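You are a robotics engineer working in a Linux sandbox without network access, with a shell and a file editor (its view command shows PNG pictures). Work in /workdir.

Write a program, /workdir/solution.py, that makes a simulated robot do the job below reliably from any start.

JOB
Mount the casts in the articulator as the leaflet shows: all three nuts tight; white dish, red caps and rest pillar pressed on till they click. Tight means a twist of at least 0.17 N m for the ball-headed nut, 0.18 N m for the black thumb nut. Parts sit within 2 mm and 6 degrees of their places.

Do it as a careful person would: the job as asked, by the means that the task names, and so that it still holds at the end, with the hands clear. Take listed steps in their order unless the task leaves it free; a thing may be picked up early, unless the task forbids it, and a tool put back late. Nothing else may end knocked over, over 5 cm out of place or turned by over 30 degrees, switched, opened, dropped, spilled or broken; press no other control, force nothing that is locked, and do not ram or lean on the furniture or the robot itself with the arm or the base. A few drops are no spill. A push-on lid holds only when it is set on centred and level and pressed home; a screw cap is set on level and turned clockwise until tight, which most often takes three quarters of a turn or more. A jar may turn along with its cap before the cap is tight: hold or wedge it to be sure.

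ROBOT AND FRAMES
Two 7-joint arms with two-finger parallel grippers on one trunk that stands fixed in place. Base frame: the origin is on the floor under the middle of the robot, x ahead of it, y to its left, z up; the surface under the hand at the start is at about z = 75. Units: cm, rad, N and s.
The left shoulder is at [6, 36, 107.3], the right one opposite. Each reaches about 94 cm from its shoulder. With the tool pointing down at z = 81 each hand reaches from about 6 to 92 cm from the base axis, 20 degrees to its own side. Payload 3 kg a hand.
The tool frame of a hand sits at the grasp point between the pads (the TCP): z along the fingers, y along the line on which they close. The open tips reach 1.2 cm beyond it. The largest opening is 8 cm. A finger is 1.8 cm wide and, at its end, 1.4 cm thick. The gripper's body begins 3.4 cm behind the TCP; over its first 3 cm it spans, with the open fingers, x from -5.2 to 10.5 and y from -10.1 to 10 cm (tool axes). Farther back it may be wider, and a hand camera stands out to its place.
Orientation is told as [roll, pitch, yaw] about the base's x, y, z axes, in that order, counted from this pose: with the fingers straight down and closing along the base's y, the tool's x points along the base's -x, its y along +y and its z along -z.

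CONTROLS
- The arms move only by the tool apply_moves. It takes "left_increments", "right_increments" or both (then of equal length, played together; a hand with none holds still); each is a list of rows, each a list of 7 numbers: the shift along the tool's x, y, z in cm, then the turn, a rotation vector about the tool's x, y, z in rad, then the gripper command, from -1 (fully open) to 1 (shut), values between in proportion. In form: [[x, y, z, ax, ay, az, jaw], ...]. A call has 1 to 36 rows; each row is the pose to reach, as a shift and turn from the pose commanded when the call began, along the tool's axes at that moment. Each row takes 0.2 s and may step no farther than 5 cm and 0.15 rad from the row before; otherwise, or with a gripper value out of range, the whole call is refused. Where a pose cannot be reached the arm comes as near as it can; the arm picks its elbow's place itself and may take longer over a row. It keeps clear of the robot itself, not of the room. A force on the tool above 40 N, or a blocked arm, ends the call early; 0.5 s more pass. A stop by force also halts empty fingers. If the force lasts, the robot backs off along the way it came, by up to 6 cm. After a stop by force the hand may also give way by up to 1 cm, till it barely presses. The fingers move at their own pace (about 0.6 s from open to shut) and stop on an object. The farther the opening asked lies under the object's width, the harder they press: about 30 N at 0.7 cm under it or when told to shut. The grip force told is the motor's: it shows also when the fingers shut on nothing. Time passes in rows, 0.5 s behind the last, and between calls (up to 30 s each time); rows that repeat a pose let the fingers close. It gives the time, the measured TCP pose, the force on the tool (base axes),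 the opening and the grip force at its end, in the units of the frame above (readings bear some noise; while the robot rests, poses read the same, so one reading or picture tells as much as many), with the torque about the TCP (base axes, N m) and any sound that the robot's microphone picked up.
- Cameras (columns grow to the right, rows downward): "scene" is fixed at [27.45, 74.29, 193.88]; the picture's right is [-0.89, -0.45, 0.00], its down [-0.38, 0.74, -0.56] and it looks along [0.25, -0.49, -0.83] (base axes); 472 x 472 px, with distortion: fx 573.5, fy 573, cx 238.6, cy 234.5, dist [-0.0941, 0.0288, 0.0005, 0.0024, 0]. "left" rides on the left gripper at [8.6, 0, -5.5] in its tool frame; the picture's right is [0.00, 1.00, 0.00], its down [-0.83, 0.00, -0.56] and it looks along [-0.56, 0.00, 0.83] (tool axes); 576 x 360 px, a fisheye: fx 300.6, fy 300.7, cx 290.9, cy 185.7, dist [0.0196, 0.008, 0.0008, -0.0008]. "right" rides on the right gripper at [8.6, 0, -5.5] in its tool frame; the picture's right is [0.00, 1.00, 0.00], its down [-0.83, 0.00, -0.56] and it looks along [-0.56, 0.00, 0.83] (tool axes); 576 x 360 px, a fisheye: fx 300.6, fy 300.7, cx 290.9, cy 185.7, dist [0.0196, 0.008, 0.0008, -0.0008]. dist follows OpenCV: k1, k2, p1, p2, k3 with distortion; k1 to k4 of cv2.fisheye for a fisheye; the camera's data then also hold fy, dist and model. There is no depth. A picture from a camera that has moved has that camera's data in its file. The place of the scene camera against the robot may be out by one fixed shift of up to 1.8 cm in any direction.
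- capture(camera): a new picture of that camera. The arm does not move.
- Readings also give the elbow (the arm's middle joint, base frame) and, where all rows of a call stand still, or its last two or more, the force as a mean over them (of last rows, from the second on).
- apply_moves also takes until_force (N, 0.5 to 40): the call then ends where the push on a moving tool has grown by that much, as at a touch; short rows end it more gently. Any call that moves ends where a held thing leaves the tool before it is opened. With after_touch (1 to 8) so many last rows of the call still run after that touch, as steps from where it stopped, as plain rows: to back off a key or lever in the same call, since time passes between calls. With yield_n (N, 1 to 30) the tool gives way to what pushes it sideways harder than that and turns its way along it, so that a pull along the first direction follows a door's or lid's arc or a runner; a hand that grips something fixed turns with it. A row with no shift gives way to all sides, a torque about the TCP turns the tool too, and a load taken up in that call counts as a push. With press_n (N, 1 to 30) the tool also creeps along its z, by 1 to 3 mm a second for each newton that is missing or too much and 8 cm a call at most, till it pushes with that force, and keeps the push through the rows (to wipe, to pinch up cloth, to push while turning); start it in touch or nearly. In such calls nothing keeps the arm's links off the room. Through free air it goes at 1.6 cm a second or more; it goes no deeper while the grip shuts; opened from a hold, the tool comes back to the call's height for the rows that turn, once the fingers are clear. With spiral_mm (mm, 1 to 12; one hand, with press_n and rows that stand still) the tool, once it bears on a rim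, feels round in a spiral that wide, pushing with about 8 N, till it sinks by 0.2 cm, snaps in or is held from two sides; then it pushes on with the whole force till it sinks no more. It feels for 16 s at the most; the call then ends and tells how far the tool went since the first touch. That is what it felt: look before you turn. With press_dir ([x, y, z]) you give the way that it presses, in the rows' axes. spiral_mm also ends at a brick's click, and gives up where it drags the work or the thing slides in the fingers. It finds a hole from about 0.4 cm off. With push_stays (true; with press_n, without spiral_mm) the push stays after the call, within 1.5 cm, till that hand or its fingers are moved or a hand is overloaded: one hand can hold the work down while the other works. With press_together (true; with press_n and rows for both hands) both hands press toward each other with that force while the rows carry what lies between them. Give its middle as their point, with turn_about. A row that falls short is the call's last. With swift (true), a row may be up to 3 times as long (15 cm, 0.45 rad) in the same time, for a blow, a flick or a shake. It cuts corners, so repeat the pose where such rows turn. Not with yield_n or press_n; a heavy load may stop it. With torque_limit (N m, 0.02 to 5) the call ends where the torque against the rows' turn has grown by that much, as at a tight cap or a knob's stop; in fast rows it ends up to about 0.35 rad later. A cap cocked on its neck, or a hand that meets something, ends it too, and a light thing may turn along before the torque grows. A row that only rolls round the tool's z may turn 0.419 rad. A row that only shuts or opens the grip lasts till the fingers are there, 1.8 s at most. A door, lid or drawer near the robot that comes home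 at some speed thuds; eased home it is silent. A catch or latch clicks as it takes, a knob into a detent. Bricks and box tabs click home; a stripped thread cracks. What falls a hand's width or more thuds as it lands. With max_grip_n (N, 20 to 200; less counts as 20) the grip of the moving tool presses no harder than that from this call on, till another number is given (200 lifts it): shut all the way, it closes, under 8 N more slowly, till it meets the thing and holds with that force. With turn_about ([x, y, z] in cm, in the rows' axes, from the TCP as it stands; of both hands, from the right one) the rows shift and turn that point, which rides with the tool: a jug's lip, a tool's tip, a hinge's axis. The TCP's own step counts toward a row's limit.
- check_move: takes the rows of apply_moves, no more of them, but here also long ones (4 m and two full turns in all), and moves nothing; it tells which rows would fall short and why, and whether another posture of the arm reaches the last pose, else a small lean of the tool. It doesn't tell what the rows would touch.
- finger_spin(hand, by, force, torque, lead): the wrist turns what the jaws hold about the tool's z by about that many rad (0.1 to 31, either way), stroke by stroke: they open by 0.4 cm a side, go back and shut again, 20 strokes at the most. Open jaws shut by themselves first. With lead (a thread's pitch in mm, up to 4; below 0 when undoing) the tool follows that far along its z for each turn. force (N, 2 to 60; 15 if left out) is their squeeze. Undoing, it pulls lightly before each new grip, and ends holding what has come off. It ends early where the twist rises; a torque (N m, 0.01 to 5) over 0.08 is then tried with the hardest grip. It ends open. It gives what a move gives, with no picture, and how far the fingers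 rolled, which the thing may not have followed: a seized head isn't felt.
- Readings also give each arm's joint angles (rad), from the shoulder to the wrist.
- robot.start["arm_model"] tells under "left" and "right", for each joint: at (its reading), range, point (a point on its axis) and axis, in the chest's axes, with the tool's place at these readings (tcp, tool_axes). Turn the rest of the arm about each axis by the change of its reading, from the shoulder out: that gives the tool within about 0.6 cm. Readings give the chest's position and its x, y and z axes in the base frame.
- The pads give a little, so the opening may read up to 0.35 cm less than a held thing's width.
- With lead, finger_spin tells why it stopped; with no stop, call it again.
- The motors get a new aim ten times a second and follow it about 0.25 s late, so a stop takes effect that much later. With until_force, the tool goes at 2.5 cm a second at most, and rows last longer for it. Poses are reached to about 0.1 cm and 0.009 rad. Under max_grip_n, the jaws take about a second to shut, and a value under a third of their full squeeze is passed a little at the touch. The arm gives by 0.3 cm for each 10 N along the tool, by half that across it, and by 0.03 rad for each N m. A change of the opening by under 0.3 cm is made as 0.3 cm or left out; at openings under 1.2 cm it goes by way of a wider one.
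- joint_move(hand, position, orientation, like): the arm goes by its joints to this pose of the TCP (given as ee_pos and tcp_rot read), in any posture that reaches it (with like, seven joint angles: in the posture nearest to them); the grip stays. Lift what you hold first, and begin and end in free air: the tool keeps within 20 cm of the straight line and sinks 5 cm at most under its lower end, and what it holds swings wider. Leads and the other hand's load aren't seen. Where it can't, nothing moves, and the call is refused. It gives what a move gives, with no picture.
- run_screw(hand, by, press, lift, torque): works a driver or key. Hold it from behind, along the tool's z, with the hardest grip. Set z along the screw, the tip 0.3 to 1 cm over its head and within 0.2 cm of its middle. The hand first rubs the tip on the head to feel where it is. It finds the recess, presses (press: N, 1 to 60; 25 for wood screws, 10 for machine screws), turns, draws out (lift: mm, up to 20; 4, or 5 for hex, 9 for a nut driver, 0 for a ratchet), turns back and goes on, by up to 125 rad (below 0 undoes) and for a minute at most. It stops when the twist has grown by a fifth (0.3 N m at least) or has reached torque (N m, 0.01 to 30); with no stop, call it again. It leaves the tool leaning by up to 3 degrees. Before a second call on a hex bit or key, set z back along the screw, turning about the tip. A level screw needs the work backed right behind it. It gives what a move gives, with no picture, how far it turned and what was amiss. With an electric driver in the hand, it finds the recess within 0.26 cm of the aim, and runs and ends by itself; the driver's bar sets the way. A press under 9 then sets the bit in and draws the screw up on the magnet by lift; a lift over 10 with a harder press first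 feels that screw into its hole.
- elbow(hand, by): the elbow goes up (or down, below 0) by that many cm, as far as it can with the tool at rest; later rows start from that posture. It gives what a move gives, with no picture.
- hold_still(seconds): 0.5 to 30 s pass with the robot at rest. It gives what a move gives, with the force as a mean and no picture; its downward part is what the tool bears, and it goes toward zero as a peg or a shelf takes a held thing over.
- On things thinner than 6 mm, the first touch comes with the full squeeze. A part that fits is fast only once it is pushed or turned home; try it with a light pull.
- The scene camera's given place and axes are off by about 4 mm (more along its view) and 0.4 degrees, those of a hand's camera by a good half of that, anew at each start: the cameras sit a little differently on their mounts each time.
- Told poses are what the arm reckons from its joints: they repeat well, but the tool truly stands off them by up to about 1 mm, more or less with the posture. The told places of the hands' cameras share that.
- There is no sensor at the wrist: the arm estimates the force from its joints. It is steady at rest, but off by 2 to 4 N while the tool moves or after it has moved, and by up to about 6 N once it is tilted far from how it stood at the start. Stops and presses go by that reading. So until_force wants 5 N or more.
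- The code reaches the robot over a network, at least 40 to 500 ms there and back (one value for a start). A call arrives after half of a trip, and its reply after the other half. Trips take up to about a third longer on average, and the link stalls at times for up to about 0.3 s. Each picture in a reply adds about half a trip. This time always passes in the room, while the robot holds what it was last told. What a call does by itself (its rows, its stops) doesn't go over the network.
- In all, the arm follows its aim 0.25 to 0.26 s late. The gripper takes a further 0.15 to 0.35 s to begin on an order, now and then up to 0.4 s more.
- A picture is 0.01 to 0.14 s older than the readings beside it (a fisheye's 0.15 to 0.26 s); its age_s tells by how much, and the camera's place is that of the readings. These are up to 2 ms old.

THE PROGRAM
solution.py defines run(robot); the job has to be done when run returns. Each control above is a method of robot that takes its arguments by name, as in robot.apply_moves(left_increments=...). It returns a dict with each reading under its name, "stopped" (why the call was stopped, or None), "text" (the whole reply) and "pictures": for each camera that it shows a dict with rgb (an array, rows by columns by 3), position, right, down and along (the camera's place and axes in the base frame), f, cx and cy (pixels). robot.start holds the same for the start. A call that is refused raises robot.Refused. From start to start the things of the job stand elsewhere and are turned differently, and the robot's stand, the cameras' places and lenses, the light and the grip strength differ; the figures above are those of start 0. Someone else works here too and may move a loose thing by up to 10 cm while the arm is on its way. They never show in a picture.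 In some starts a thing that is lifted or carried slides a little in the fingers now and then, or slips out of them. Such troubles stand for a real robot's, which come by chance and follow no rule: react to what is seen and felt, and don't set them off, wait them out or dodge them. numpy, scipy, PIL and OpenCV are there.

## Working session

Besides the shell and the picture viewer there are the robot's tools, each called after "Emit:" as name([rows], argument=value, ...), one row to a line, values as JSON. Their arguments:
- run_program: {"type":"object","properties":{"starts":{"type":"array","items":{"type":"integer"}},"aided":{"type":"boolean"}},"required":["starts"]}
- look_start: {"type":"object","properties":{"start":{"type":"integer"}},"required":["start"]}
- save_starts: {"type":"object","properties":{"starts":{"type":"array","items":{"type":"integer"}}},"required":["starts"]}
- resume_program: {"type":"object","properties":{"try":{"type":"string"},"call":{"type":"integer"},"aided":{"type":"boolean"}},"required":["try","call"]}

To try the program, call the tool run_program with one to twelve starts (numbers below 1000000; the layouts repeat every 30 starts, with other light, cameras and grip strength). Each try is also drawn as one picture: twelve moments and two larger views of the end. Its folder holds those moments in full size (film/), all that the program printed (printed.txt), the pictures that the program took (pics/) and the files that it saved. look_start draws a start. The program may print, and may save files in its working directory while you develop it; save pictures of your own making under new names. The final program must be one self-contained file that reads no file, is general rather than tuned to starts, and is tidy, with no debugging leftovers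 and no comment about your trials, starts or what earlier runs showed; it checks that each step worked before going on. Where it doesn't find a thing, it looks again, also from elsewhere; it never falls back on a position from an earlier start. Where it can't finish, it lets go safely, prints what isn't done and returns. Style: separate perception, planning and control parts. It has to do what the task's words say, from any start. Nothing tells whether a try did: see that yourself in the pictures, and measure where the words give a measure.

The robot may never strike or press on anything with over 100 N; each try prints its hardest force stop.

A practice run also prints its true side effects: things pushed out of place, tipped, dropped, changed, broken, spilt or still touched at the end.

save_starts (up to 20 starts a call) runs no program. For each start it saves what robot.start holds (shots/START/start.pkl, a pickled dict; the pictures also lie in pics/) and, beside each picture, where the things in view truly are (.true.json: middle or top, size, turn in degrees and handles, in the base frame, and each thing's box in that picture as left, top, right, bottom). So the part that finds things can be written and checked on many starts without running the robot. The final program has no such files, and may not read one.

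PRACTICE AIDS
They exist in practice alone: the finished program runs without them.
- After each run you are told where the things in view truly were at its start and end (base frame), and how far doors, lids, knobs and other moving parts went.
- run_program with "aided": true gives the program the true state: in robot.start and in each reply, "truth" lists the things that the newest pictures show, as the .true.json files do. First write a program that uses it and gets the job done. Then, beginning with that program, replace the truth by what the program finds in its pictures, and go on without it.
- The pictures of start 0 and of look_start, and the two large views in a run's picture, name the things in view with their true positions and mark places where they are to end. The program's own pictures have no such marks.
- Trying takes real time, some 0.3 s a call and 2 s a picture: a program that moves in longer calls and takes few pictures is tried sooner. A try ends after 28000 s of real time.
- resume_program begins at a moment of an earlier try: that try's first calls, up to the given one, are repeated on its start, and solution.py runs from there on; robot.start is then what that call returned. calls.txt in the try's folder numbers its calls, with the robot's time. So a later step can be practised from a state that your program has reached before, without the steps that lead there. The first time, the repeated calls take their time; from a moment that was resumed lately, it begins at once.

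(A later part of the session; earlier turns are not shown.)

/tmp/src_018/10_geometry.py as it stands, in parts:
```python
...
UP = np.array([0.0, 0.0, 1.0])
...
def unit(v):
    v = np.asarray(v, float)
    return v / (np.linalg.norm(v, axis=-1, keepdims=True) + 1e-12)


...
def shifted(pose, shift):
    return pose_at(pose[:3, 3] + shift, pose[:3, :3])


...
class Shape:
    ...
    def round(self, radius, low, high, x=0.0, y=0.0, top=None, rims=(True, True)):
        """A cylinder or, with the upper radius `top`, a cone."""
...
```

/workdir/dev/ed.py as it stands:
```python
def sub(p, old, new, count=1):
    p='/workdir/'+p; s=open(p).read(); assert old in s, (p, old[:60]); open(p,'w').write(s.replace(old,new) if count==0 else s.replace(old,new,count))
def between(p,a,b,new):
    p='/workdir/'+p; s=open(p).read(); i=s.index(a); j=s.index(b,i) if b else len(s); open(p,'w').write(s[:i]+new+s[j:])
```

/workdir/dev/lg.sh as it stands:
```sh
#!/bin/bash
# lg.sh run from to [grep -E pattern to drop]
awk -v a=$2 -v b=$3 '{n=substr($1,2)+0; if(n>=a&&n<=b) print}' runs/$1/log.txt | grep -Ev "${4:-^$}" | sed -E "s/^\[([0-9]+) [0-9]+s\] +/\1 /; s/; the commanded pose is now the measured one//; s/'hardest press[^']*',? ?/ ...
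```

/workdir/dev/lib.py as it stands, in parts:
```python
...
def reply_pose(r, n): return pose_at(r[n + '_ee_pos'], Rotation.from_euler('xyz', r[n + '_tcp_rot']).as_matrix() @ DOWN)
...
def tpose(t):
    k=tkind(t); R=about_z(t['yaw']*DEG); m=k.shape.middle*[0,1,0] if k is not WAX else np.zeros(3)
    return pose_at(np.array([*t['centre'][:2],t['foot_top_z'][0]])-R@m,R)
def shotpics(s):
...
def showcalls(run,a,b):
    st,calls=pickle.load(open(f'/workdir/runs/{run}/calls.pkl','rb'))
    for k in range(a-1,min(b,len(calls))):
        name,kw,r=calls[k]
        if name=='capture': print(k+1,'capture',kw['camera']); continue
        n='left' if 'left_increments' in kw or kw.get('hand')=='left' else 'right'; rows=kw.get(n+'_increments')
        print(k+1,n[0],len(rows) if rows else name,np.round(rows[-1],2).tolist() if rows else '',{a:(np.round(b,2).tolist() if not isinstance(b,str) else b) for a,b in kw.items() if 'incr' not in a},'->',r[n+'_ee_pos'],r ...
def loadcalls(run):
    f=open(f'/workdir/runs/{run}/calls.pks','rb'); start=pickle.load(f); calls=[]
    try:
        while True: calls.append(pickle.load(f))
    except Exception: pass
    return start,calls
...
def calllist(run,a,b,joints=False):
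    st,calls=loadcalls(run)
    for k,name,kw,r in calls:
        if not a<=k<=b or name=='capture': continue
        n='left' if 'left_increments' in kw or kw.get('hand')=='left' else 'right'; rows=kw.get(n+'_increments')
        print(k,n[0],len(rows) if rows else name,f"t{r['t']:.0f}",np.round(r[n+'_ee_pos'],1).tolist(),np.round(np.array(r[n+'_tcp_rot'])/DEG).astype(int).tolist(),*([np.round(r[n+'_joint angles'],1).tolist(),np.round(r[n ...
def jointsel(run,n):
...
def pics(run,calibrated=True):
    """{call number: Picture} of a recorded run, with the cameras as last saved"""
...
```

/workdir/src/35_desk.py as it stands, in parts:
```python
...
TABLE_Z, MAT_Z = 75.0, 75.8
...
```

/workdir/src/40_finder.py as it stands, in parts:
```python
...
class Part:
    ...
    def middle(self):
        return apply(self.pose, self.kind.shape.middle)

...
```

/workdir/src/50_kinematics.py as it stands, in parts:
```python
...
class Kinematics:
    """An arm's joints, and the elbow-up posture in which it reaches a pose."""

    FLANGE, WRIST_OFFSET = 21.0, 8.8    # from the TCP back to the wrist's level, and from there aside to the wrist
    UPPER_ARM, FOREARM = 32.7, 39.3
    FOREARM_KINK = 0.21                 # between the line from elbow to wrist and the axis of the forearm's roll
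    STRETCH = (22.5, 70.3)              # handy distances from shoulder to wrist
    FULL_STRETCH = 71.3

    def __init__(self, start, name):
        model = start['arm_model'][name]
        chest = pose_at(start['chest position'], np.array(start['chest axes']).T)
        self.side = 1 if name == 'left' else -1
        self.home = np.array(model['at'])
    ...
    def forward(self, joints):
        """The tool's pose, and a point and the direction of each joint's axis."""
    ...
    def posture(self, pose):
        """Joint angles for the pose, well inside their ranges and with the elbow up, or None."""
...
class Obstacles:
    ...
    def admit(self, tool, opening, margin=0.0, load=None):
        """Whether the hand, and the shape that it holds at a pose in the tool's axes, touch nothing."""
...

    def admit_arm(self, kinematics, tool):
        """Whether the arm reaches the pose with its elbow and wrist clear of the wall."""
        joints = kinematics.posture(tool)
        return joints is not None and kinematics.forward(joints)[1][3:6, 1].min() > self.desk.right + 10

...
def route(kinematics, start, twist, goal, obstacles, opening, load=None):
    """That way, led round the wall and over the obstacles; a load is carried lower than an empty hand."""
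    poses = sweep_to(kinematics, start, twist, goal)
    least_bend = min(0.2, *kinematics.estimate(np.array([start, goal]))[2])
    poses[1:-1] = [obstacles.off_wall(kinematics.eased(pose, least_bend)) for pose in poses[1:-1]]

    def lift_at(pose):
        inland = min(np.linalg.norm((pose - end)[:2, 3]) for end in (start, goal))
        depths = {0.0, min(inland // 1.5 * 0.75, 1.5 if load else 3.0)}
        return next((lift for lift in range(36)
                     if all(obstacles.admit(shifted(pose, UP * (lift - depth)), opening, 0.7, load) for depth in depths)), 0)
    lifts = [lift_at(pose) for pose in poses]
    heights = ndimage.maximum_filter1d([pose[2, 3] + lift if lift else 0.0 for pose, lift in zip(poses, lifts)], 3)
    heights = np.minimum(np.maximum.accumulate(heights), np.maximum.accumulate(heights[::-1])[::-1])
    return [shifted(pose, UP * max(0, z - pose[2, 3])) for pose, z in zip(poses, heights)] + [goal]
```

```bash
cd /workdir/dev; python3 -c "
from lib import *
st,calls=loadcalls('021_start8')
for k,n,kw,r in calls:
    if k in (65,75): print([l for l in r['text'].split('\n') if not l.startswith(('left','right_','chest','truth'))])
st,calls=loadcalls('021_start13')
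P=pics('021_start13')
for t in st.get('truth',[]):
    print(t['name'],t['centre'],t.get('size'))
"; ls /workdir/runs/021_start13/pics | head -30
```

```text
['t: 143.7', "right joints allow a turn about the tool's z of: [5.061, -1.571]", 'the right wrist leant on something, up to 46 N', 'hardest press of base, trunk or arm so far: 46 N', 'stops so far: 1', 'stopped in row 6 (right hand): the arm was blocked (hand on something outside); the commanded pose is now the measured one']
['t: 166.8', "right joints allow a turn about the tool's z of: [5.061, -1.571]", 'the right wrist leant on something, up to 8 N', 'hardest press of base, trunk or arm so far: 46 N', 'stops so far: 1']
lower articulator frame [69.9, 7.4, 76.5] [12.8, 15.1, 3.1]
square post [76.8, 42.0, 80.2] [1.6, 1.6, 8.6]
square post [76.6, 35.5, 80.2] [1.6, 1.6, 8.6]
cross brace [76.3, 27.5, 77.0] [11.6, 2.0, 0.8]
blue mounting plate [94.0, 39.4, 75.8] [5.2, 5.2, 1.6]
yellow mounted cast [66.8, 33.4, 77.6] [5.8, 5.7, 3.7]
red wax bite [66.1, 50.4, 75.9] [5.9, 5.0, 1.1]
blue mounted cast [49.9, 43.8, 77.9] [5.8, 5.7, 4.3]
orange mounting plate [64.1, 22.1, 77.2] [5.2, 5.2, 2.9]
upper articulator frame [73.0, -10.6, 77.4] [11.8, 14.3, 2.0]
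incisal pin [77.5, -30.5, 82.1] [1.4, 1.4, 12.6]
ball-headed nut [67.1, -41.7, 76.4] [2.5, 2.5, 2.9]
ball-headed nut [79.9, -26.4, 77.2] [2.5, 2.5, 2.9]
black thumb nut [51.0, -27.5, 76.5] [3.0, 3.0, 1.3]
white incisal dish [86.9, -31.7, 75.7] [2.8, 2.8, 1.4]
red joint cap [60.5, -33.7, 76.5] [2.3, 2.3, 1.4]
000_left.json
000_left.png
000_right.json
000_right.png
000_scene.json
000_scene.png
005_left.json
005_left.png
007_left.json
007_left.png
009_left.json
009_left.png
012_left.json
012_left.png
014_left.json
014_left.png
016_left.json
016_left.png
020_right.json
020_right.png
022_right.json
022_right.png
025_right.json
025_right.png
027_right.json
027_right.png
029_right.json
029_right.png
032_right.json
032_right.png
```

View /workdir/runs/021_start13/film.png

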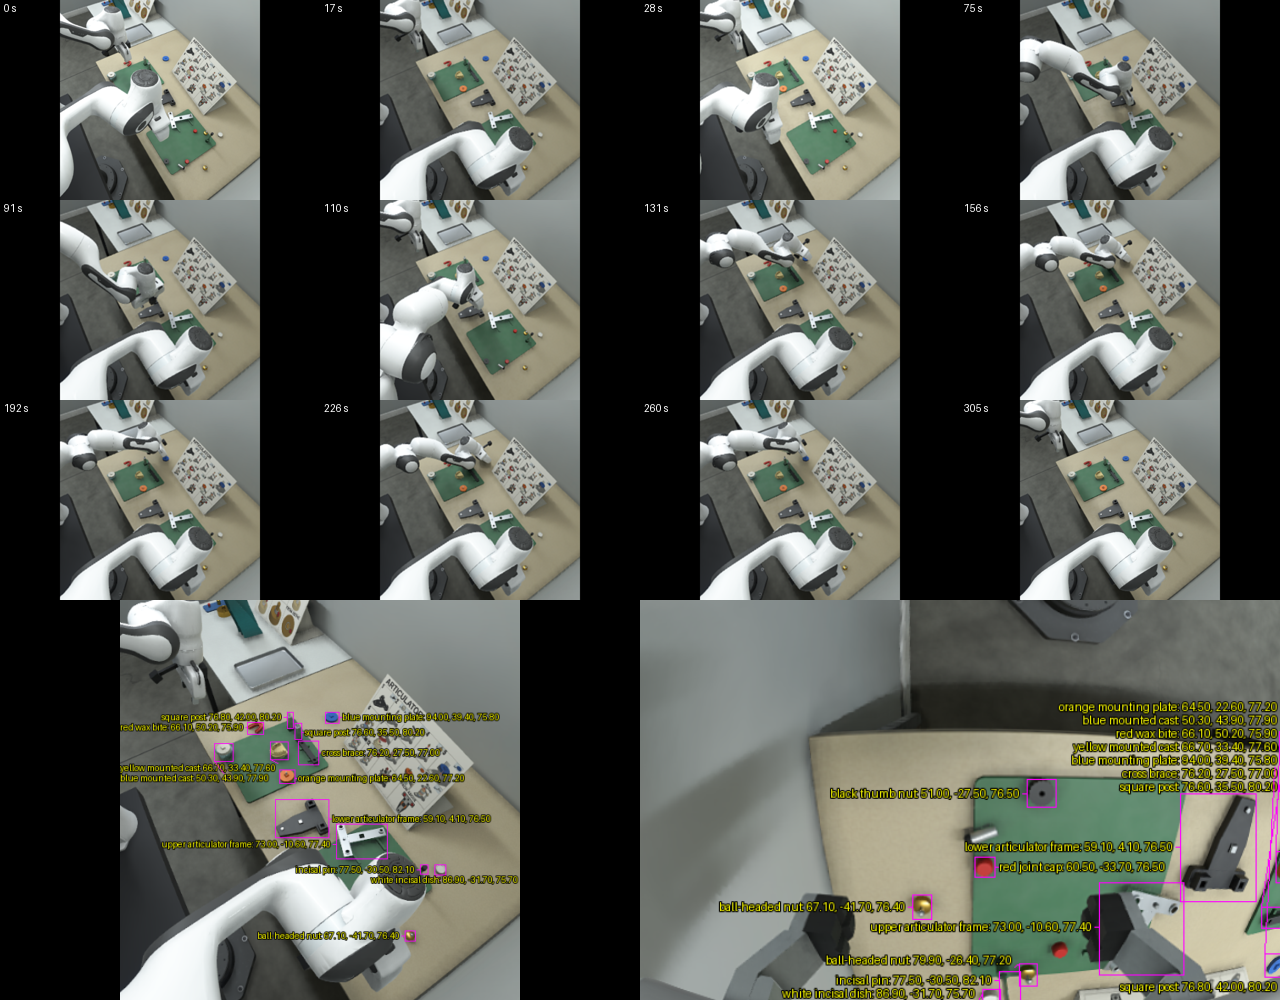

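```bash
cd /workdir/dev; cat > t28.py <<'E'
from lib import *
for run,n,ks in (('021_start13','left',(65,66,67)),('021_start8','right',(64,65,75,76))):
    st,calls=loadcalls(run); K=Kinematics(st,n)
    tops=[np.array([*t['centre'][:2],t['foot_top_z'][1]]) for t in st['truth'] if t['name'] in('square post','incisal pin')]
    for k,name,kw,r in calls:
        if k in ks:
            T,p,d=K.forward(np.array(r[n+'_joint angles'])); p=p+(reply_pose(r,n)-T)[:3,3]
            # wrist centre: on axis 6 nearest to axis 5
            print(run,k,'pivots',p[3:].round(1).tolist(),'axis5',d[4].round(2),'axis6',d[5].round(2))
            for t in tops:
                v=t-p[5]
                if np.linalg.norm(v)<20: print('   top',t,'along6',(v@d[5]).round(1),'along5',(v@d[4]).round(1),'radial',np.linalg.norm(v-(v@d[5])*d[5]).round(2))
E
python3 t28.py; grep -h ARMPRESS ../runs/0*/log.txt | head -30; grep -l ARMPRESS ../runs/0*/log.txt
```

```text
021_start13 65 pivots [[38.5, 38.6, 105.9], [74.3, 39.8, 89.6], [74.3, 39.8, 89.6], [87.7, 39.4, 86.5]] axis5 [-0.81  0.    0.59] axis6 [0.04 1.   0.05]
   top [76.8 42.  84.5] along6 2.1 along5 -5.1 radial 5.79
   top [76.6 35.5 84.5] along6 -4.4 along5 -4.9 radial 5.52
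021_start13 66 pivots [[38.3, 38.5, 104.1], [74.6, 39.7, 89.0], [74.6, 39.7, 89.0], [88.1, 39.4, 86.1]] axis5 [-0.82  0.    0.57] axis6 [0.03 1.   0.04]
   top [76.8 42.  84.5] along6 2.2 along5 -4.4 radial 5.08
   top [76.6 35.5 84.5] along6 -4.3 along5 -4.3 radial 4.85
021_start13 67 pivots [[38.4, 38.5, 104.3], [74.6, 39.7, 89.0], [74.6, 39.7, 89.0], [88.2, 39.4, 86.2]] axis5 [-0.82  0.    0.57] axis6 [0.03 1.   0.04]
   top [76.8 42.  84.5] along6 2.1 along5 -4.4 radial 5.08
   top [76.6 35.5 84.5] along6 -4.4 along5 -4.2 radial 4.84
021_start8 64 pivots [[38.6, -34.9, 107.5], [73.9, -37.6, 90.4], [73.9, -37.6, 90.4], [87.0, -34.8, 86.8]] axis5 [ 0.79 -0.11 -0.61] axis6 [-0.32  0.77 -0.55]
   top [ 77.5 -40.5  88.4] along6 -2.3 along5 4.4 radial 4.51
021_start8 65 pivots [[38.6, -35.0, 106.5], [74.3, -37.6, 90.1], [74.3, -37.6, 90.1], [87.4, -34.7, 86.7]] axis5 [ 0.8  -0.11 -0.59] axis6 [-0.31  0.77 -0.56]
   top [ 77.5 -40.5  88.4] along6 -2.3 along5 3.9 radial 4.07
021_start8 75 pivots [[38.5, -35.0, 104.6], [73.8, -37.4, 87.6], [73.8, -37.4, 87.6], [87.0, -34.8, 83.9]] axis5 [ 0.79 -0.11 -0.61] axis6 [-0.3   0.79 -0.54]
   top [ 77.5 -40.5  88.4] along6 -4.0 along5 2.7 radial 2.79
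021_start8 76 pivots [[38.5, -34.9, 104.7], [73.8, -37.4, 87.6], [73.8, -37.4, 87.6], [86.9, -34.8, 83.9]] axis5 [ 0.79 -0.11 -0.61] axis6 [-0.3   0.79 -0.54]
   top [ 77.5 -40.5  88.4] along6 -4.0 along5 2.8 radial 2.81
[675 3004s]   ARMPRESS 32 N right [68.28 -28.50 82.03 y-49.8 t179.1] [31.3, -42.5, 127.0]
[66 217s]   ARMPRESS 35 N left [94.30 39.55 78.23 y-179.0 t141.5] [38.4, 38.52, 104.0]
[67 219s]   ARMPRESS 44 N left [94.46 39.51 78.48 y-178.9 t141.0] [38.4, 38.5, 104.31]
[65 230s]   ARMPRESS 46 N right [94.24 -36.98 79.78 y162.1 t133.6] [38.6, -35.01, 106.29]
../runs/018_start60/log.txt
../runs/021_start13/log.txt
../runs/021_start8/log.txt
```

```bash
cd /workdir; python3 -c "
import cv2,numpy as np
a=cv2.imread('runs/021_start13/film/06_131s.png'); b=cv2.imread('runs/021_start13/film/09_226s.png'); print(a.shape)
import glob
fs=sorted(glob.glob('runs/021_start8/film/*.png')); print(fs)
c=cv2.imread(fs[7]); d=cv2.imread('runs/021_start13/pics/000_scene.png')
h=640
f=lambda i:cv2.resize(i,(h,h))
cv2.imwrite('view/a.png',np.vstack([np.hstack([f(a),f(b)]),np.hstack([f(c),f(d)])]))
"; cat runs/021_start13/pics/000_scene.json | head -c 600
```

```text
(400, 640, 3)
['runs/021_start8/film/00_0s.png', 'runs/021_start8/film/01_13s.png', 'runs/021_start8/film/02_26s.png', 'runs/021_start8/film/03_66s.png', 'runs/021_start8/film/04_80s.png', 'runs/021_start8/film/05_93s.png', 'runs/021_start8/film/06_99s.png', 'runs/021_start8/film/07_117s.png', 'runs/021_start8/film/08_136s.png', 'runs/021_start8/film/09_152s.png', 'runs/021_start8/film/10_175s.png', 'runs/021_start8/film/11_194s.png']
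{"position": [38.63, -41.33, 170.51], "right": [0.8424, -0.5389, 0.0], "down": [-0.4555, -0.7121, -0.5343], "along": [0.2879, 0.4501, -0.8453], "f": 395.3, "cx": 238.6, "cy": 234.5, "fy": 395.0, "dist": [-0.0941, 0.0288, 0.0005, 0.0024, 0], "model": "radial", "age_s": 0.036}
```

View /workdir/view/a.png

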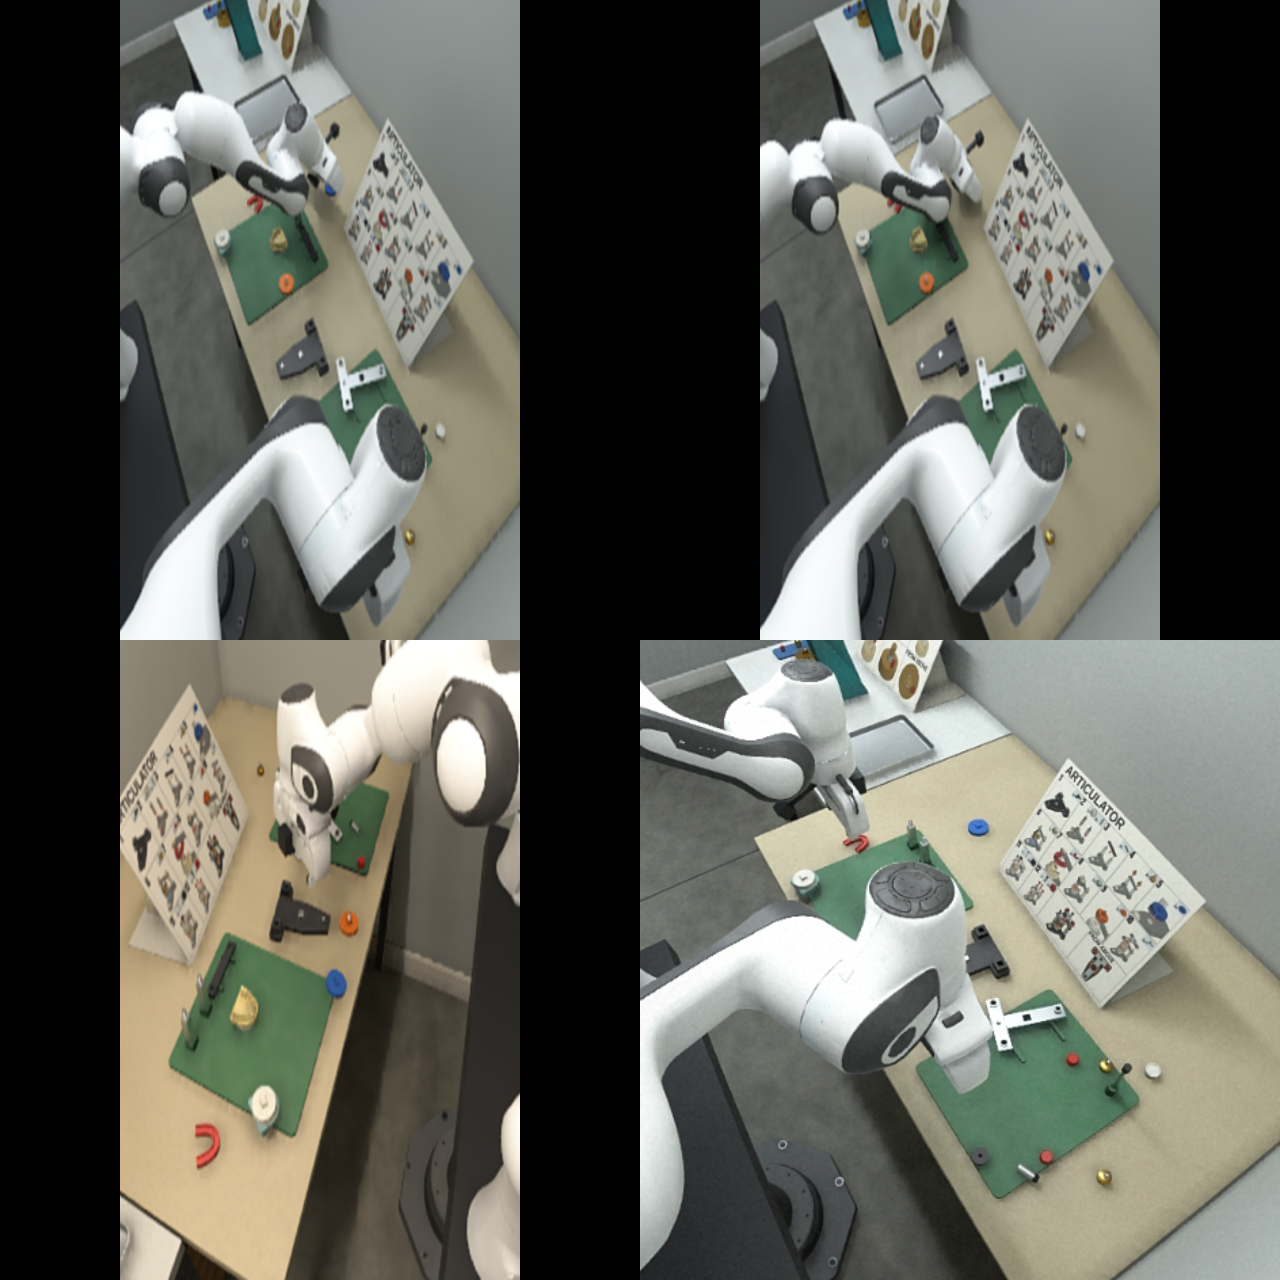

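```bash
cd /workdir/dev; cat > e.py <<'E'
from ed import *
between('src/50_kinematics.py','    def estimate(self, tools):','        twist = self.side * np.arctan2','''    def _wrist(self, tools):
        """About where the wrist is from the shoulder, the way from it to the tool's axis, and the way the arm reaches out."""
        along = tools[..., :3, 2]
        behind = tools[..., :3, 3] - self.FLANGE * along - self.shoulder
        outward = unit(behind * [1, 1, 0])
        forearm = outward - 0.4 * UP
        aside = unit(forearm - (forearm * along).sum(-1, keepdims=True) * along)
        return behind - self.WRIST_OFFSET * aside, aside, outward

    def wrist_balls(self, tool):
        """The middles of balls that fill the wrist and the forearm's end, which bulges toward the robot's middle."""
        wrist, aside, outward = self._wrist(tool)
        ways = np.array([self.side * np.cross(tool[:3, 2], aside), unit(0.4 * UP - outward)])
        return self.shoulder + wrist + np.array([[-2, 0], [1.5, 0], [5, 0], [8.5, 0], [8.5, 6], [7, 12], [3, 18]]) @ ways

    def estimate(self, tools):
        """For many poses at once: about how far the arm stretches, how its last joint turns and how its wrist bends."""
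        along, (wrist, aside, outward) = tools[..., :3, 2], self._wrist(tools)
''')
E
cat ed.py; python3 e.py; sed -n 30,66p ../src/50_kinematics.py
```

```text
def sub(p, old, new, count=1):
    p='/workdir/'+p; s=open(p).read(); assert old in s, (p, old[:60]); open(p,'w').write(s.replace(old,new) if count==0 else s.replace(old,new,count))
def between(p,a,b,new):
    p='/workdir/'+p; s=open(p).read(); i=s.index(a); j=s.index(b,i) if b else len(s); open(p,'w').write(s[:i]+new+s[j:])
        axes, shift = np.eye(3), np.zeros(3)
        pivots, directions = np.empty((7, 3)), np.empty((7, 3))
        for k in range(7):
            pivots[k], directions[k] = axes @ self.pivots[k] + shift, axes @ self.axes[k]
            axes = axes @ spins[k]
            shift = pivots[k] - axes @ self.pivots[k]
        return pose_at(shift, axes) @ self.tool, pivots, directions

    def _wrist(self, tools):
        """About where the wrist is from the shoulder, the way from it to the tool's axis, and the way the arm reaches out."""
        along = tools[..., :3, 2]
        behind = tools[..., :3, 3] - self.FLANGE * along - self.shoulder
        outward = unit(behind * [1, 1, 0])
        forearm = outward - 0.4 * UP
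        aside = unit(forearm - (forearm * along).sum(-1, keepdims=True) * along)
        return behind - self.WRIST_OFFSET * aside, aside, outward

    def wrist_balls(self, tool):
        """The middles of balls that fill the wrist and the forearm's end, which bulges toward the robot's middle."""
        wrist, aside, outward = self._wrist(tool)
        ways = np.array([self.side * np.cross(tool[:3, 2], aside), unit(0.4 * UP - outward)])
        return self.shoulder + wrist + np.array([[-2, 0], [1.5, 0], [5, 0], [8.5, 0], [8.5, 6], [7, 12], [3, 18]]) @ ways

    def estimate(self, tools):
        """For many poses at once: about how far the arm stretches, how its last joint turns and how its wrist bends."""
        along, (wrist, aside, outward) = tools[..., :3, 2], self._wrist(tools)
        twist = self.side * np.arctan2(-(aside * tools[..., :3, 1]).sum(-1), -(aside * tools[..., :3, 0]).sum(-1))
        middle, wrist = self.limits[6].mean(), behind - self.WRIST_OFFSET * aside
        stretch = np.linalg.norm(wrist, axis=-1)
        cosine = (self.FOREARM ** 2 + stretch ** 2 - self.UPPER_ARM ** 2) / (2 * self.FOREARM * stretch)
        dip = np.arccos(cosine.clip(-1, 1)) - np.arcsin(wrist[..., 2] / stretch) + self.FOREARM_KINK
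        return stretch, middle + wrap(twist - middle), np.arctan2(-along[..., 2], (along * outward).sum(-1)) - dip

    def strain(self, tools):
        """How awkward each pose is for the arm; infinite where it is out of reach. A straight wrist may flip over."""
        stretch, twist, bend = self.estimate(tools)
        spare = np.minimum(twist - self.limits[6, 0], self.limits[6, 1] - twist)
```

```bash
cd /workdir/dev; cat > e.py <<'E'
from ed import *
sub('src/50_kinematics.py','''        middle, wrist = self.limits[6].mean(), behind - self.WRIST_OFFSET * aside
        stretch = np.linalg.norm(wrist, axis=-1)
''','''        middle, stretch = self.limits[6].mean(), np.linalg.norm(wrist, axis=-1)
''')
E
python3 e.py; cat > t29.py <<'E'
from lib import *
import os
rows=[]
for run in sorted(os.listdir('/workdir/runs')):
    if run[:3] not in('018','019','020','021'): continue
    st,calls=loadcalls(run); K={n:Kinematics(st,n) for n in('left','right')}
    for k,name,kw,r in calls:
        for n in K:
            if n+'_increments' in kw:
                tool=reply_pose(r,n); T,p,d=K[n].forward(np.array(r[n+'_joint angles']))
                b=K[n].wrist_balls(tool); inward=(b[3]-b[0])/10.5; ax=d[5]*np.sign(d[5]@inward)
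                real=np.array([p[5],p[5]+8.5*ax]); est=np.array([b[0]+2*inward,b[3]])
                rows.append((run,k,n,real[:,2].min(),np.linalg.norm(real-est,axis=1).max(),(real-est)[1,2],(real-est)[0,2],r[n+'_joint angles'][4]))
R=np.array([r[3:] for r in rows])
for lo,hi in((0,86),(86,90),(90,94),(94,98)):
    m=(R[:,0]>lo)&(R[:,0]<=hi); print(lo,hi,m.sum(),'err',np.percentile(R[m,1],[50,90,100]).round(1),'dz plate',np.percentile(R[m,2],[0,5,50,95]).round(1),'dz wrist',np.percentile(R[m,3],[0,5,50,95]).round(1))
for r in sorted(rows,key=lambda r:r[3])[:25]: print(r[:3],np.round(r[3:],1))
E
python3 t29.py
```

```text
0 86 6 err [1.1 1.3 1.4] dz plate [-0.3 -0.3 -0.2 -0.1] dz wrist [0.1 0.1 0.2 0.3]
86 90 67 err [ 1.4  6.5 14.4] dz plate [-0.9 -0.9 -0.6  2.5] dz wrist [-3.2 -0.5 -0.2  3.1]
90 94 118 err [ 2.2  6.6 17.5] dz plate [-1.6 -0.9 -0.1  4.9] dz wrist [-3.  -0.6  0.3  2.5]
94 98 792 err [ 1.8  5.  23.8] dz plate [-1.8 -0.5 -0.3  1.8] dz wrist [-1.4 -0.5 -0.3  1.6]
('021_start8', 75, 'right') [82.9  1.  -0.2  0.1 -0.4]
('021_start8', 76, 'right') [82.9  1.2 -0.2  0.2 -0.4]
('021_start8', 77, 'right') [84.5  1.1 -0.1  0.2 -0.4]
('021_start8', 65, 'right') [85.1  1.2 -0.3  0.1 -0.5]
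('021_start8', 74, 'right') [85.7  1.1 -0.2  0.2 -0.4]
('021_start8', 64, 'right') [85.8  1.4 -0.1  0.3 -0.5]
('021_start8', 73, 'right') [86.1  1.  -0.2  0.1 -0.4]
('021_start8', 63, 'right') [86.2  1.3 -0.1  0.4 -0.5]
('021_start8', 61, 'right') [86.4  1.6 -0.3  0.3 -0.5]
('021_start8', 66, 'right') [86.5  1.3 -0.1  0.3 -0.5]
('021_start8', 71, 'right') [86.6  0.8 -0.1  0.1 -0.4]
('021_start13', 143, 'left') [87.1  0.9 -0.2 -0.5 -0.1]
('021_start13', 144, 'left') [87.1  0.9 -0.2 -0.5 -0.1]
('021_start13', 142, 'left') [87.6  0.8 -0.2 -0.5 -0.1]
('018_start60', 587, 'right') [87.6  1.5  0.2 -0.4  0.1]
('018_start60', 588, 'right') [87.6  1.5  0.2 -0.4  0.1]
('021_start13', 141, 'left') [88.1  0.8 -0.2 -0.5 -0.1]
('019_start4', 347, 'left') [88.1  2.  -0.1  0.5 -0.7]
('019_start4', 348, 'left') [88.1  1.9 -0.1  0.5 -0.7]
('021_start13', 145, 'left') [88.3  0.7 -0.1 -0.4 -0.1]
('021_start13', 139, 'left') [88.4  0.9 -0.2 -0.5 -0.1]
('021_start13', 132, 'left') [88.5  1.1 -0.7 -0.4 -0.1]
('021_start13', 66, 'left') [88.5  1.4 -0.9 -0.3 -0.2]
('021_start13', 99, 'left') [88.6  1.3 -0.9 -0.4 -0.2]
('021_start13', 88, 'left') [88.6  1.4 -0.9 -0.4 -0.2]
```

```bash
cd /workdir/dev; cat > e.py <<'E'
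from ed import *
sub('src/50_kinematics.py','''    def admit_arm(self, kinematics, tool):
        """Whether the arm reaches the pose with its elbow and wrist clear of the wall."""
        joints = kinematics.posture(tool)
''','''    def admit_wrist(self, kinematics, tool):
        """Whether the wrist, which comes low behind a leaning hand, stays over the desk and all that stands on it."""
        balls, room = kinematics.wrist_balls(tool), kinematics.WRIST_RADIUS + 1.2
        floor = balls[:, 2].min() - room
        high = self.points[self.points[:, 2] > floor]
        return floor > MAT_Z and np.linalg.norm(high[:, None] - balls, axis=2).min(initial=np.inf) > room

    def admit_arm(self, kinematics, tool):
        """Whether the arm reaches the pose with room for its wrist, and with its elbow clear of the wall."""
        joints = kinematics.posture(tool) if self.admit_wrist(kinematics, tool) else None
''')
sub('src/50_kinematics.py','''    UPPER_ARM, FOREARM = 32.7, 39.3
''','''    UPPER_ARM, FOREARM, WRIST_RADIUS = 32.7, 39.3, 5.0
''')
between('src/50_kinematics.py','    def lift_at(pose):','    lifts = [lift_at','''    def has_room(pose):
        return obstacles.admit(pose, opening, 0.7, load) and obstacles.admit_wrist(kinematics, pose)

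    def lift_at(pose):
        inland = min(np.linalg.norm((pose - end)[:2, 3]) for end in (start, goal))
        depths = {0.0, min(inland // 1.5 * 0.75, 1.5 if load else 3.0)}
        return next((lift for lift in range(36) if all(has_room(shifted(pose, UP * (lift - depth))) for depth in depths)), 0)
''')
E
python3 e.py; W=260 ./lg.sh 2>/dev/null; cd ..; W=260 dev/lg.sh 021_start7 55 100 'frame 0|calibrated'; cat dev/t20.py dev/t27.py dev/t19.py
```

```text
56 lower True [0.05,-0.04,0.88] [0.1,-0.2,0.2] [9.71 -8.12 0.12 y9.6 t0.6] [0.3,-1,-5.7]
71 plan 0.3s left stop [61.06 28.29 75.86 y8.2 t1.5]->[61.06 28.29 75.86 y8.2 t1.5] open 3.45 at [1.43,-0.76,1.79] lean 24 24 yaw -176.21 -116.21
76 find wax bite 1.2s 0.64 [91.97 42.00 75.00 y-51.4 t0.1] mid [91.98,42.02,75.55] 0.32 [([92,42,75.5],-51,0)]
76 plan none 0.1s
76 plan none 0.1s
80 find wax bite 1.2s 0.64 [91.99 42.00 75.00 y-51.2 t0] mid [92,42.01,75.55] 0.02 [([92,42,75.5],-51,0)]
80 plan none 0.1s
80 plan none 0.1s
80 plan none 0.1s
80 plan none 0.1s
80 plan none 0.1s
80 plan none 0.1s
80 shove 0.7s None
80 !! SETBACK Setback('the hands had no room to move the wax bite')
80 plan none 0.1s
84 find wax bite 1.3s 0.65 [91.98 42.03 75.00 y-51.2 t0.1] mid [91.99,42.04,75.55] 0.03 [([92,42,75.5],-51,0)]
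84 plan none 0.1s
84 plan none 0.1s
88 find wax bite 1.2s 0.64 [91.96 42.03 75.00 y-51.4 t0.1] mid [91.98,42.04,75.55] 0.01 [([92,42,75.5],-51,0)]
88 plan none 0.1s
88 plan none 0.1s
88 plan none 0.1s
88 plan none 0.1s
88 plan none 0.1s
88 plan none 0.1s
88 shove 0.6s None
88 !! SETBACK Setback('the hands had no room to move the wax bite')
88 plan none 0.1s
92 find wax bite 1.3s 0.64 [91.98 42.00 75.00 y-51.4 t0.1] mid [92,42.01,75.55] 0.04 [([92,42,75.5],-51,0)]
92 plan none 0.1s
92 plan none 0.1s
96 find wax bite 1.3s 0.63 [91.98 42.04 75.00 y-51.3 t0] mid [92,42.05,75.55] 0.04 [([92,42,75.5],-51,0)]
96 plan none 0.1s
96 plan none 0.1s
96 plan none 0.1s
96 plan none 0.1s
96 plan none 0.1s
96 plan none 0.1s
96 shove 0.8s None
96 !! SETBACK Setback('the hands had no room to move the wax bite')
96 plan none 0.1s
100 find wax bite 1.2s 0.62 [91.97 42.03 75.00 y-51.5 t0] mid [91.98,42.04,75.55] 0.02 [([92,42,75.5],-51,0)]
100 plan none 0.1s
100 plan none 0.1s
from synth import *
import t10
REC={6:'019_start6',7:'019_start7',8:'020_start8',13:'020_start13',9:'020_start9'}
for s,kind in((3,BLUE_PLATE),(13,BLUE_PLATE),(21,BLUE_PLATE),(26,ORANGE_PLATE),(8,NUT),(20,NUT),(6,WAX),(7,WAX)):
    arms,scene=synth(s); part=max([p for p in scene.loose if p.kind is kind],key=lambda p:p.middle[0])
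    if s in REC: scene.desk=state(REC[s],0).desk
    order=[st.kind for st in LEAFLET]; scene.loose=[p for p in scene.loose if order.index(p.kind)>=order.index(kind)]
    pl=Planner(arms,scene,part); G=pl.grasps; arm=arms[int(part.middle[1]<0)]
    tools=part.pose@G.tools; stretch=arm.kinematics.estimate(tools)[0]; c=pl.pick_costs(arm)
    ok=[k for k in np.argsort(c)[:np.isfinite(c).sum()][:600] if pl.pick_opening(arm,k)]
    print(s,kind.name,ps(part.pose),'leaflet',ps(scene.desk.leaflet),np.isfinite(c).sum(),len(ok))
    for k in ok[:2] or np.argsort(c)[:3]:
        t=tools[k]; w=G.widths[k]; fing,rest,pts,room=hand_model(round(w+.7,1)); d=scene.desk.furniture.distance(apply(t,pts))-room
        print('   ',round(c[k],1), round(G.pitches[k]/DEG), round(G.bearings[k]/DEG), t[:3,3].round(2), round(stretch[k],1), pl.obstacles.admit_descent(t,w+.7), pl.obstacles.admit_arm(arm.kinematics,t), fits_in_hand(part.kind,G.tools[k],w), pl.pick_opening(arm,k),round(d.min(),2),pts[d.argmin()])
from synth import *
import t10
for run in sys.argv[1:]:
    st,_=loadcalls(run); arms=[Arm(FakeRobot(st),h) for h in('left','right')]; scene=state(run,0)
    print(run,'\n    '.join(whole(arms,scene)),flush=True)
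from synth import *
import t10
for s in map(int,sys.argv[1:]):
    arms,scene=synth(s); print(s,'\n    '.join(whole(arms,scene)),flush=True)
```

```bash
cd /workdir; W=260 dev/lg.sh 021_start6 40 120 'frame 0|calibrated|hover'; cat src/20_parts.py | sed -n 95,270p
```

```text
40 lower True [-0.02,-0.06,0.84] [-0.1,-0.1,0.2] [31.09 -0.52 0.32 y0.5 t0.7] [-0.2,-0.9,1.1]
42 in the way 0s None
42 plan 0.0s left direct open 8 at [-0,1.52,1.59] lean 7.01 7.5 yaw 0.12 0.09
47 find lower frame 1.7s 0.60 [74.37 5.39 75.01 y-89.9 t0.1] mid [74.14,5.39,76.56] 0.31 [([74.1,5.5,76.5],-90,0)]
47 plan 0.0s left direct open 8 at [-0,1.52,1.59] lean 7.39 7.5 yaw 0.11 0.09
49 recheck 0.6 [74.11,5.43,76.57] [74.34 5.43 75.02 y-90 t0.1]
52 lower False [0.01,-0.04,-0.02] [-0.2,-0.4,0.1]  [-0.7,0.1,0.6]
54 picked 6.59 39.6 hold-plan [0.02,0.01,-0.03] [-0.1,0.4,0.2]
56 lower True [0.07,-0.02,0.8] [-0.1,-0.1,0.1] [0.45 -12.94 -0.02 y-0 t0.2] [-2.7,2.4,-4]
71 plan 0.1s right stop [76.54 -14.03 76.77 y-150 t7.5]->[76.48 -13.92 75.80 y-150 t0] open 3.7 at [0,2.25,1.57] lean 22.45 15 yaw -93.53 -60.0
75 find upper frame 2.2s 0.50 [75.96 -11.66 75.94 y176.8 t1] mid [75.97,-11.43,76.95] 0.33 [([75.9,-11.2,76.8],176,0)]
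75 plan 0.2s right stop [76.24 -13.49 75.94 y26.8 t1]->[76.24 -13.49 75.94 y26.8 t1] open 4.8 at [0,-4.42,1.31] lean 8.4 8.4 yaw 86.83 -63.17
77 recheck 0.5 [75.95,-11.43,76.99] [75.94 -11.66 75.98 y176.9 t1.2]
80 lower False [-0.05,-0.02,-0.01] [-0.1,-0.1,0.1]  [-0.5,0.1,0.7]
82 picked 2.98 39.4 hold-plan [-0.03,0,0.03] [0,-0.4,0]
84 lower True [0.06,-0,1.04] [0.4,0.3,-0.3] [18.51 14.69 1.28 y116 t0.9] [-1.3,-0.1,0.7]
90 find upper frame 1.8s 0.59 [76.36 -13.71 76.34 y26.8 t7.7] mid [76.61,-13.92,77.32] 0.51 [([76.6,-13.9,77.3],27,7)]
90 plan 0.3s left stop [58.33 41.80 75.80 y-83.1 t0]->[58.33 41.80 75.80 y-83.1 t0] open 3.7 at [0.24,-1.55,1.64] lean 15.02 15.02 yaw -173.11 -83.11
92 joint_move None None [15.40 12.81 14.64 y29.5 t0.1] 8 [-0.3,-0.6,0.9]
97 find wax bite 1.1s 0.63 [90.54 38.79 75.00 y-172.9 t0] mid [90.55,38.78,75.55] 0.21 [([90.6,38.8,75.5],-173,0)]
97 plan 0.1s left stop [58.33 41.80 75.80 y-82.9 t0]->[58.33 41.80 75.80 y-82.9 t0] open 3.7 at [0.35,-1.55,1.6] lean 22.49 22.49 yaw -172.85 -82.85
99 recheck 0.63 [90.52,38.75,75.55] [90.51 38.77 75.00 y-172.6 t0.1]
102 lower False [0.04,-0.06,0.03] [0.2,0.2,-0.3]  [0.3,1.2,0.8]
104 picked 1.86 18 hold-plan [-0.04,0,0.04] [-0.1,0.2,-0.4]
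106 lower True [0.04,-0.09,0.85] [0.2,-0,0.1] [-36.85 -2.79 0.90 y7.1 t0.5] [0.7,2.1,0.6]
112 find wax bite 1.5s 0.71 [58.63 41.71 75.80 y-91.5 t0] mid [58.65,41.71,76.35] 0.31 [([58.7,41.8,76.3],-91,0)]
112 == 17 plumb t 227.0
112 == finished t 227.0
112 end None
    for x in (-HINGE_X, HINGE_X):
        shape.round(0.845, 1.0, 1.45, x, HINGE_Y).ring(0.6, 1.45, x, HINGE_Y)
    return shape.round(0.8, 1.0, 2.0, 0, NOSE_Y).ring(0.37, 2.0, 0, NOSE_Y).round(0.4, 1.0, 1.66, 0, HINGE_Y)


def pin():
    return Shape(0.15).round(0.33, 0, 11.1, rims=(False, False)).painted('dark').round(0.68, 11.1, 12.5)


def thumb_nut():
    return Shape(0.12).painted('dark').round(1.475, 0, 1.28).ring(0.31, 1.28)


def cap():
    shape = Shape(0.12).painted('red').round(1.12, 0, 1.09, rims=(True, False)).ring(0.88, 0)
    return shape.round(1.12, 1.09, 1.4, top=0.91, rims=(False, True)).ring(1.12, 1.09, faint=(0, 0.6))


def pillar():
    shape = Shape(0.12).painted(*PALE, 'mirror').round(0.69, 0, 2.98, rims=(True, False)).ring(0.53, 0)
    shape.painted('dark').round(0.735, 2.98, 3.55, rims=(True, False)).ring(0.735, 3.55, faint=(0, 0.64))
    return shape.round(0.735, 3.55, 3.88, top=0.49, rims=(False, False)).ring(0.49, 3.88, faint=(0.64, np.pi / 2))


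@dataclass(frozen=True)
class Grip:
    """Where the pads may hold a part: the point between them, and the ways they close (none: all round)."""
    point: tuple
    width: float
    bearings: tuple = ()
    rise: float = 0.0       # of the line on which they close


def wall_grips():
    """Grips on the wax bite's wall. One pad stands inside the arch, where it bears with its edges."""
    inside, grips = arch(-0.683, 200), []
    for outer, inner in zip(*(arch(offset, 13)[2:11] for offset in (0.683, -0.683))):
        way = unit(inner - outer)
        along, aside = (inside - outer) @ way, (inside - outer) @ [-way[1], way[0]]
        width, bearing = along[(np.abs(aside) < 0.9) & (along < 2.6)].max(), np.arctan2(way[1], way[0])
        grips.append(Grip((*(outer + way * width / 2), 0.75), width, (bearing, bearing + np.pi)))
    return tuple(grips)


TILT_STEP = 2.5 * DEG
TILTS = np.arange(144) * TILT_STEP


@dataclass(frozen=True, eq=False)
class Kind:
    name: str
    shape: Shape
    colours: tuple              # by which it is looked for
    grips: tuple
    symmetry: int = 1           # equal positions in a turn about z; 0 for a round part
    reversible: bool = False    # fits either way up
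    slender: bool = False       # comes in a holder
    stands: bool = True         # whether it can be left upright on the desk
    squeeze: float = 200.0      # the hardest grip that it is given
    hollow: float = 0.0         # radius of a hollow in its underside, where only that tells which way up it lies
    ends: Shape = None          # the edges that tell its two ends apart, where these look much alike
    polished: bool = False      # its flanks mirror the desk while it stands, and show its colours when it lies
    makeshift: tuple = ()       # further grips, good only to fetch it from an awkward spot

    def laid(self, tilt, bearing):
        """The part's pose on the level z = 0, tilted about the line on which pads of this bearing close."""
        axes = about_y(tilt) @ about_z(-np.pi / 2 - bearing)
        points = self.shape.corners @ axes.T
        return pose_at(-np.append((axes @ self.shape.middle)[:2], points[:, 2].min()), axes)

    @lru_cache(None)
    def settling(self, bearing):
        """For each of the TILTS, the number of the tilt at which the part comes to rest when let go; -1 if in doubt."""
        heights = [apply(self.laid(tilt, bearing), self.shape.centroid)[2] for tilt in TILTS]
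        numbers = np.arange(len(TILTS))
        ends = (numbers + np.argmin([np.roll(heights, 1), heights, np.roll(heights, -1)], 0) - 1) % len(TILTS)
        for _ in range(7):
            ends = ends[ends]
        firm = (np.roll(ends, 4) == numbers) & (np.roll(ends, -4) == numbers)
        return np.where(firm[ends] | (ends == 0), ends, -1)

    @cached_property
    def rests(self):
        """The poses in which the part lies stable, the upright one first."""
        bearing = (self.grips[0].bearings or (0.0,))[0]
        limit = 91 if self.reversible else 360 if self.symmetry == 1 else 181
        return [self.laid(TILTS[k], bearing) for k in np.unique(self.settling(bearing)) if k >= 0 and TILTS[k] < limit * DEG]


ACROSS, LENGTHWISE = (0.0, np.pi), (np.pi / 2, -np.pi / 2)
PLATE_GRIPS = (Grip((0, 0, 0.55), 5.2), Grip((0, 0, 0.72), 5.2))

LOWER = Kind('lower frame', lower_frame(), ('dark',), (Grip((0, 1.6, 1.0), 6.6, ACROSS),))
DISH = Kind('white dish', dish(), PALE, tuple(Grip((0, 0, z), 2.8) for z in (0.8, 1.05, 0.4)), 0)
POST = Kind('post', post(), PALE, tuple(Grip((0, 0, z), 1.6, ACROSS + LENGTHWISE) for z in (6.0, 4.3, 2.4)), 4,
            slender=True, ends=post_ends(), polished=True)
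BRACE = Kind('brace', brace(), ('dark',), (Grip((0, 0, 0.4), 2.0, LENGTHWISE),), 2, reversible=True)
NUT = Kind('ball-headed nut', ball_nut(), ('brass',), (Grip((0, 0, 0.55), 2.46), Grip((0, 0, 0.8), 2.46)), 0)
BLUE_PLATE = Kind('blue plate', plate('blue'), ('blue',), PLATE_GRIPS, 4)
YELLOW_CAST = Kind('yellow cast', yellow_cast(), ('yellow',), (Grip((0, 0.7, 1.7), 5.8, ACROSS),))
WAX = Kind('wax bite', wax_bite(), ('red',), tuple(Grip((0, 1.4, z), 5.8, ACROSS) for z in (0.6, 0.78)),
           squeeze=20.0, makeshift=wall_grips())
BLUE_CAST = Kind('blue cast', blue_cast(), PALE, (Grip((0, 0.7, 2.1), 5.8, ACROSS), Grip((0, 0, 3.2), 5.0)))
ORANGE_PLATE = Kind('orange plate', plate('orange').painted().round(0.29, 1.62, 2.85), ('orange',), PLATE_GRIPS, 4)
UPPER = Kind('upper frame', upper_frame(), PALE, tuple(Grip((0, 1.9, z), 3.0, ACROSS) for z in (0.55, 0.72)),
             makeshift=(*(Grip((0, y, 0.72), 3.0, ACROSS) for y in (-1.5, -4.5)),
                        *(Grip((x, 5.58, 0.72), 2.63, LENGTHWISE) for x in (-2.9, 2.9, -4.6, 4.6))))
PIN = Kind('pin', pin(), ('dark',), (Grip((0, 0, 11.8), 1.36), *(Grip((0, 0, z), 0.66) for z in (7.5, 4.0))), 0,
           slender=True, stands=False)
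THUMB_NUT = Kind('thumb nut', thumb_nut(), ('dark',), (Grip((0, 0, 0.7), 2.95), Grip((0, 0, 0.95), 2.95)), 0, reversible=True)
CAP = Kind('red cap', cap(), ('red',), tuple(Grip((0, 0, z), 2.25) for z in (0.65, 0.9, 0.35)), 0, hollow=0.88)
PILLAR = Kind('rest pillar', pillar(), PALE + ('dark',), (Grip((0, 0, 2.9), 1.38), Grip((0, 0, 2.2), 1.38)), 0,
              makeshift=tuple(Grip((0, 0, 1.94), 3.88, (0.0,), rise) for rise in LENGTHWISE))


@dataclass(frozen=True)
class Step:
    """The mounting of one part."""
    kind: Kind
    place: tuple            # of its origin, in the lower frame's axes
    entry: float            # how far over that place it meets its seat
    seat: Kind = LOWER      # the part that guides it
    clicks: bool = False
    twist: float = 0.0      # N m from which it is tight, if it is screwed down


SIDES = (-HINGE_X, HINGE_X)
LEAFLET = (
    Step(DISH, (0, NOSE_Y, 1.6), 0.7, clicks=True),
    *(Step(POST, (x, HINGE_Y, 1.7), 1.5) for x in SIDES),
    Step(BRACE, (0, HINGE_Y, 8.58), 1.75),
    *(Step(NUT, (x, HINGE_Y, 9.38), 0.87, POST, twist=0.17) for x in SIDES),
    Step(BLUE_PLATE, (0, 0, 1.6), 0.7),
    Step(YELLOW_CAST, (0, 0, 2.6), 0.62, BLUE_PLATE),
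    Step(WAX, (0, -0.5, 5.87), 0.55, YELLOW_CAST),
    Step(BLUE_CAST, (0, 0, 6.53), 0.6, WAX),
    Step(ORANGE_PLATE, (0, 0, 10.25), 0.7, BLUE_CAST),
    Step(UPPER, (0, 0, 11.3), 2.0),
    Step(PIN, (0, NOSE_Y, 2.82), 10.6, UPPER),
    Step(THUMB_NUT, (0, 0, 12.32), 0.63, UPPER, twist=0.18),
    *(Step(CAP, (x, HINGE_Y, 12.33), 0.55, UPPER, clicks=True) for x in SIDES),
    Step(PILLAR, (0, HINGE_Y, 12.32), 0.75, UPPER, clicks=True),
)


# The robot's hand, in the tool's axes.

FINGERTIP = 1.2         # how far the fingers reach beyond the TCP
PALM_ROWS = 12          # rows of a hand camera's picture that its own palm fills


def finger_bodies(opening):
    """The fingers as convex bodies."""
    bodies = []
    for side in (-1, 1):
        def band(inner, outer, half_x):
            return rectangle(half_x, (outer - inner) / 2, 0, side * (opening + inner + outer) / 2)
        pad, wrist = band(0, 1.5, 0.9), band(1.2, 3.2, 1.1)
        for (lower, low), (upper, high) in (((pad, 1.22), (pad, -0.55)), ((band(0.8, 1.6, 0.92), -0.3), (wrist, -2.3)),
                                            ((wrist, -2.3), (wrist, -3.6))):
            bodies.append(np.vstack([at_height(lower, low), at_height(upper, high)]))
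    return bodies


@lru_cache(16)
def finger_marks(opening):
    """Those edges of the pads that the hand's own camera sees well."""
    shape = Shape(0.1).body(rectangle(0.1, 0.1), -9.0, -8.9)
    x, near, far = 0.735, -0.566, 1.14
    for a, b in (((x, 0.1, near), (x, 1.076, near)), ((x, 0.1, far), (x, 1.566, far)), ((x, 1.076, near), (x, 1.076, far)),
                 ((-x, 0.1, near), (-x, 0.876, near)), ((x, 1.566, far), (x, 1.566, 0)),
                 ((-x, -0.02, near), (-x, -0.02, 0.034)), ((-x, -0.02, far), (-x, -0.02, 0.64)),
                 ((-x, -0.02, far), (-0.25, -0.02, far)), ((0.25, -0.02, far), (x, -0.02, far))):
        for side in (-1, 1):
            shape.line(*((np.array(p) + [0, opening / 2, 0]) * [1, side, 1] for p in (a, b)))
    return shape
```

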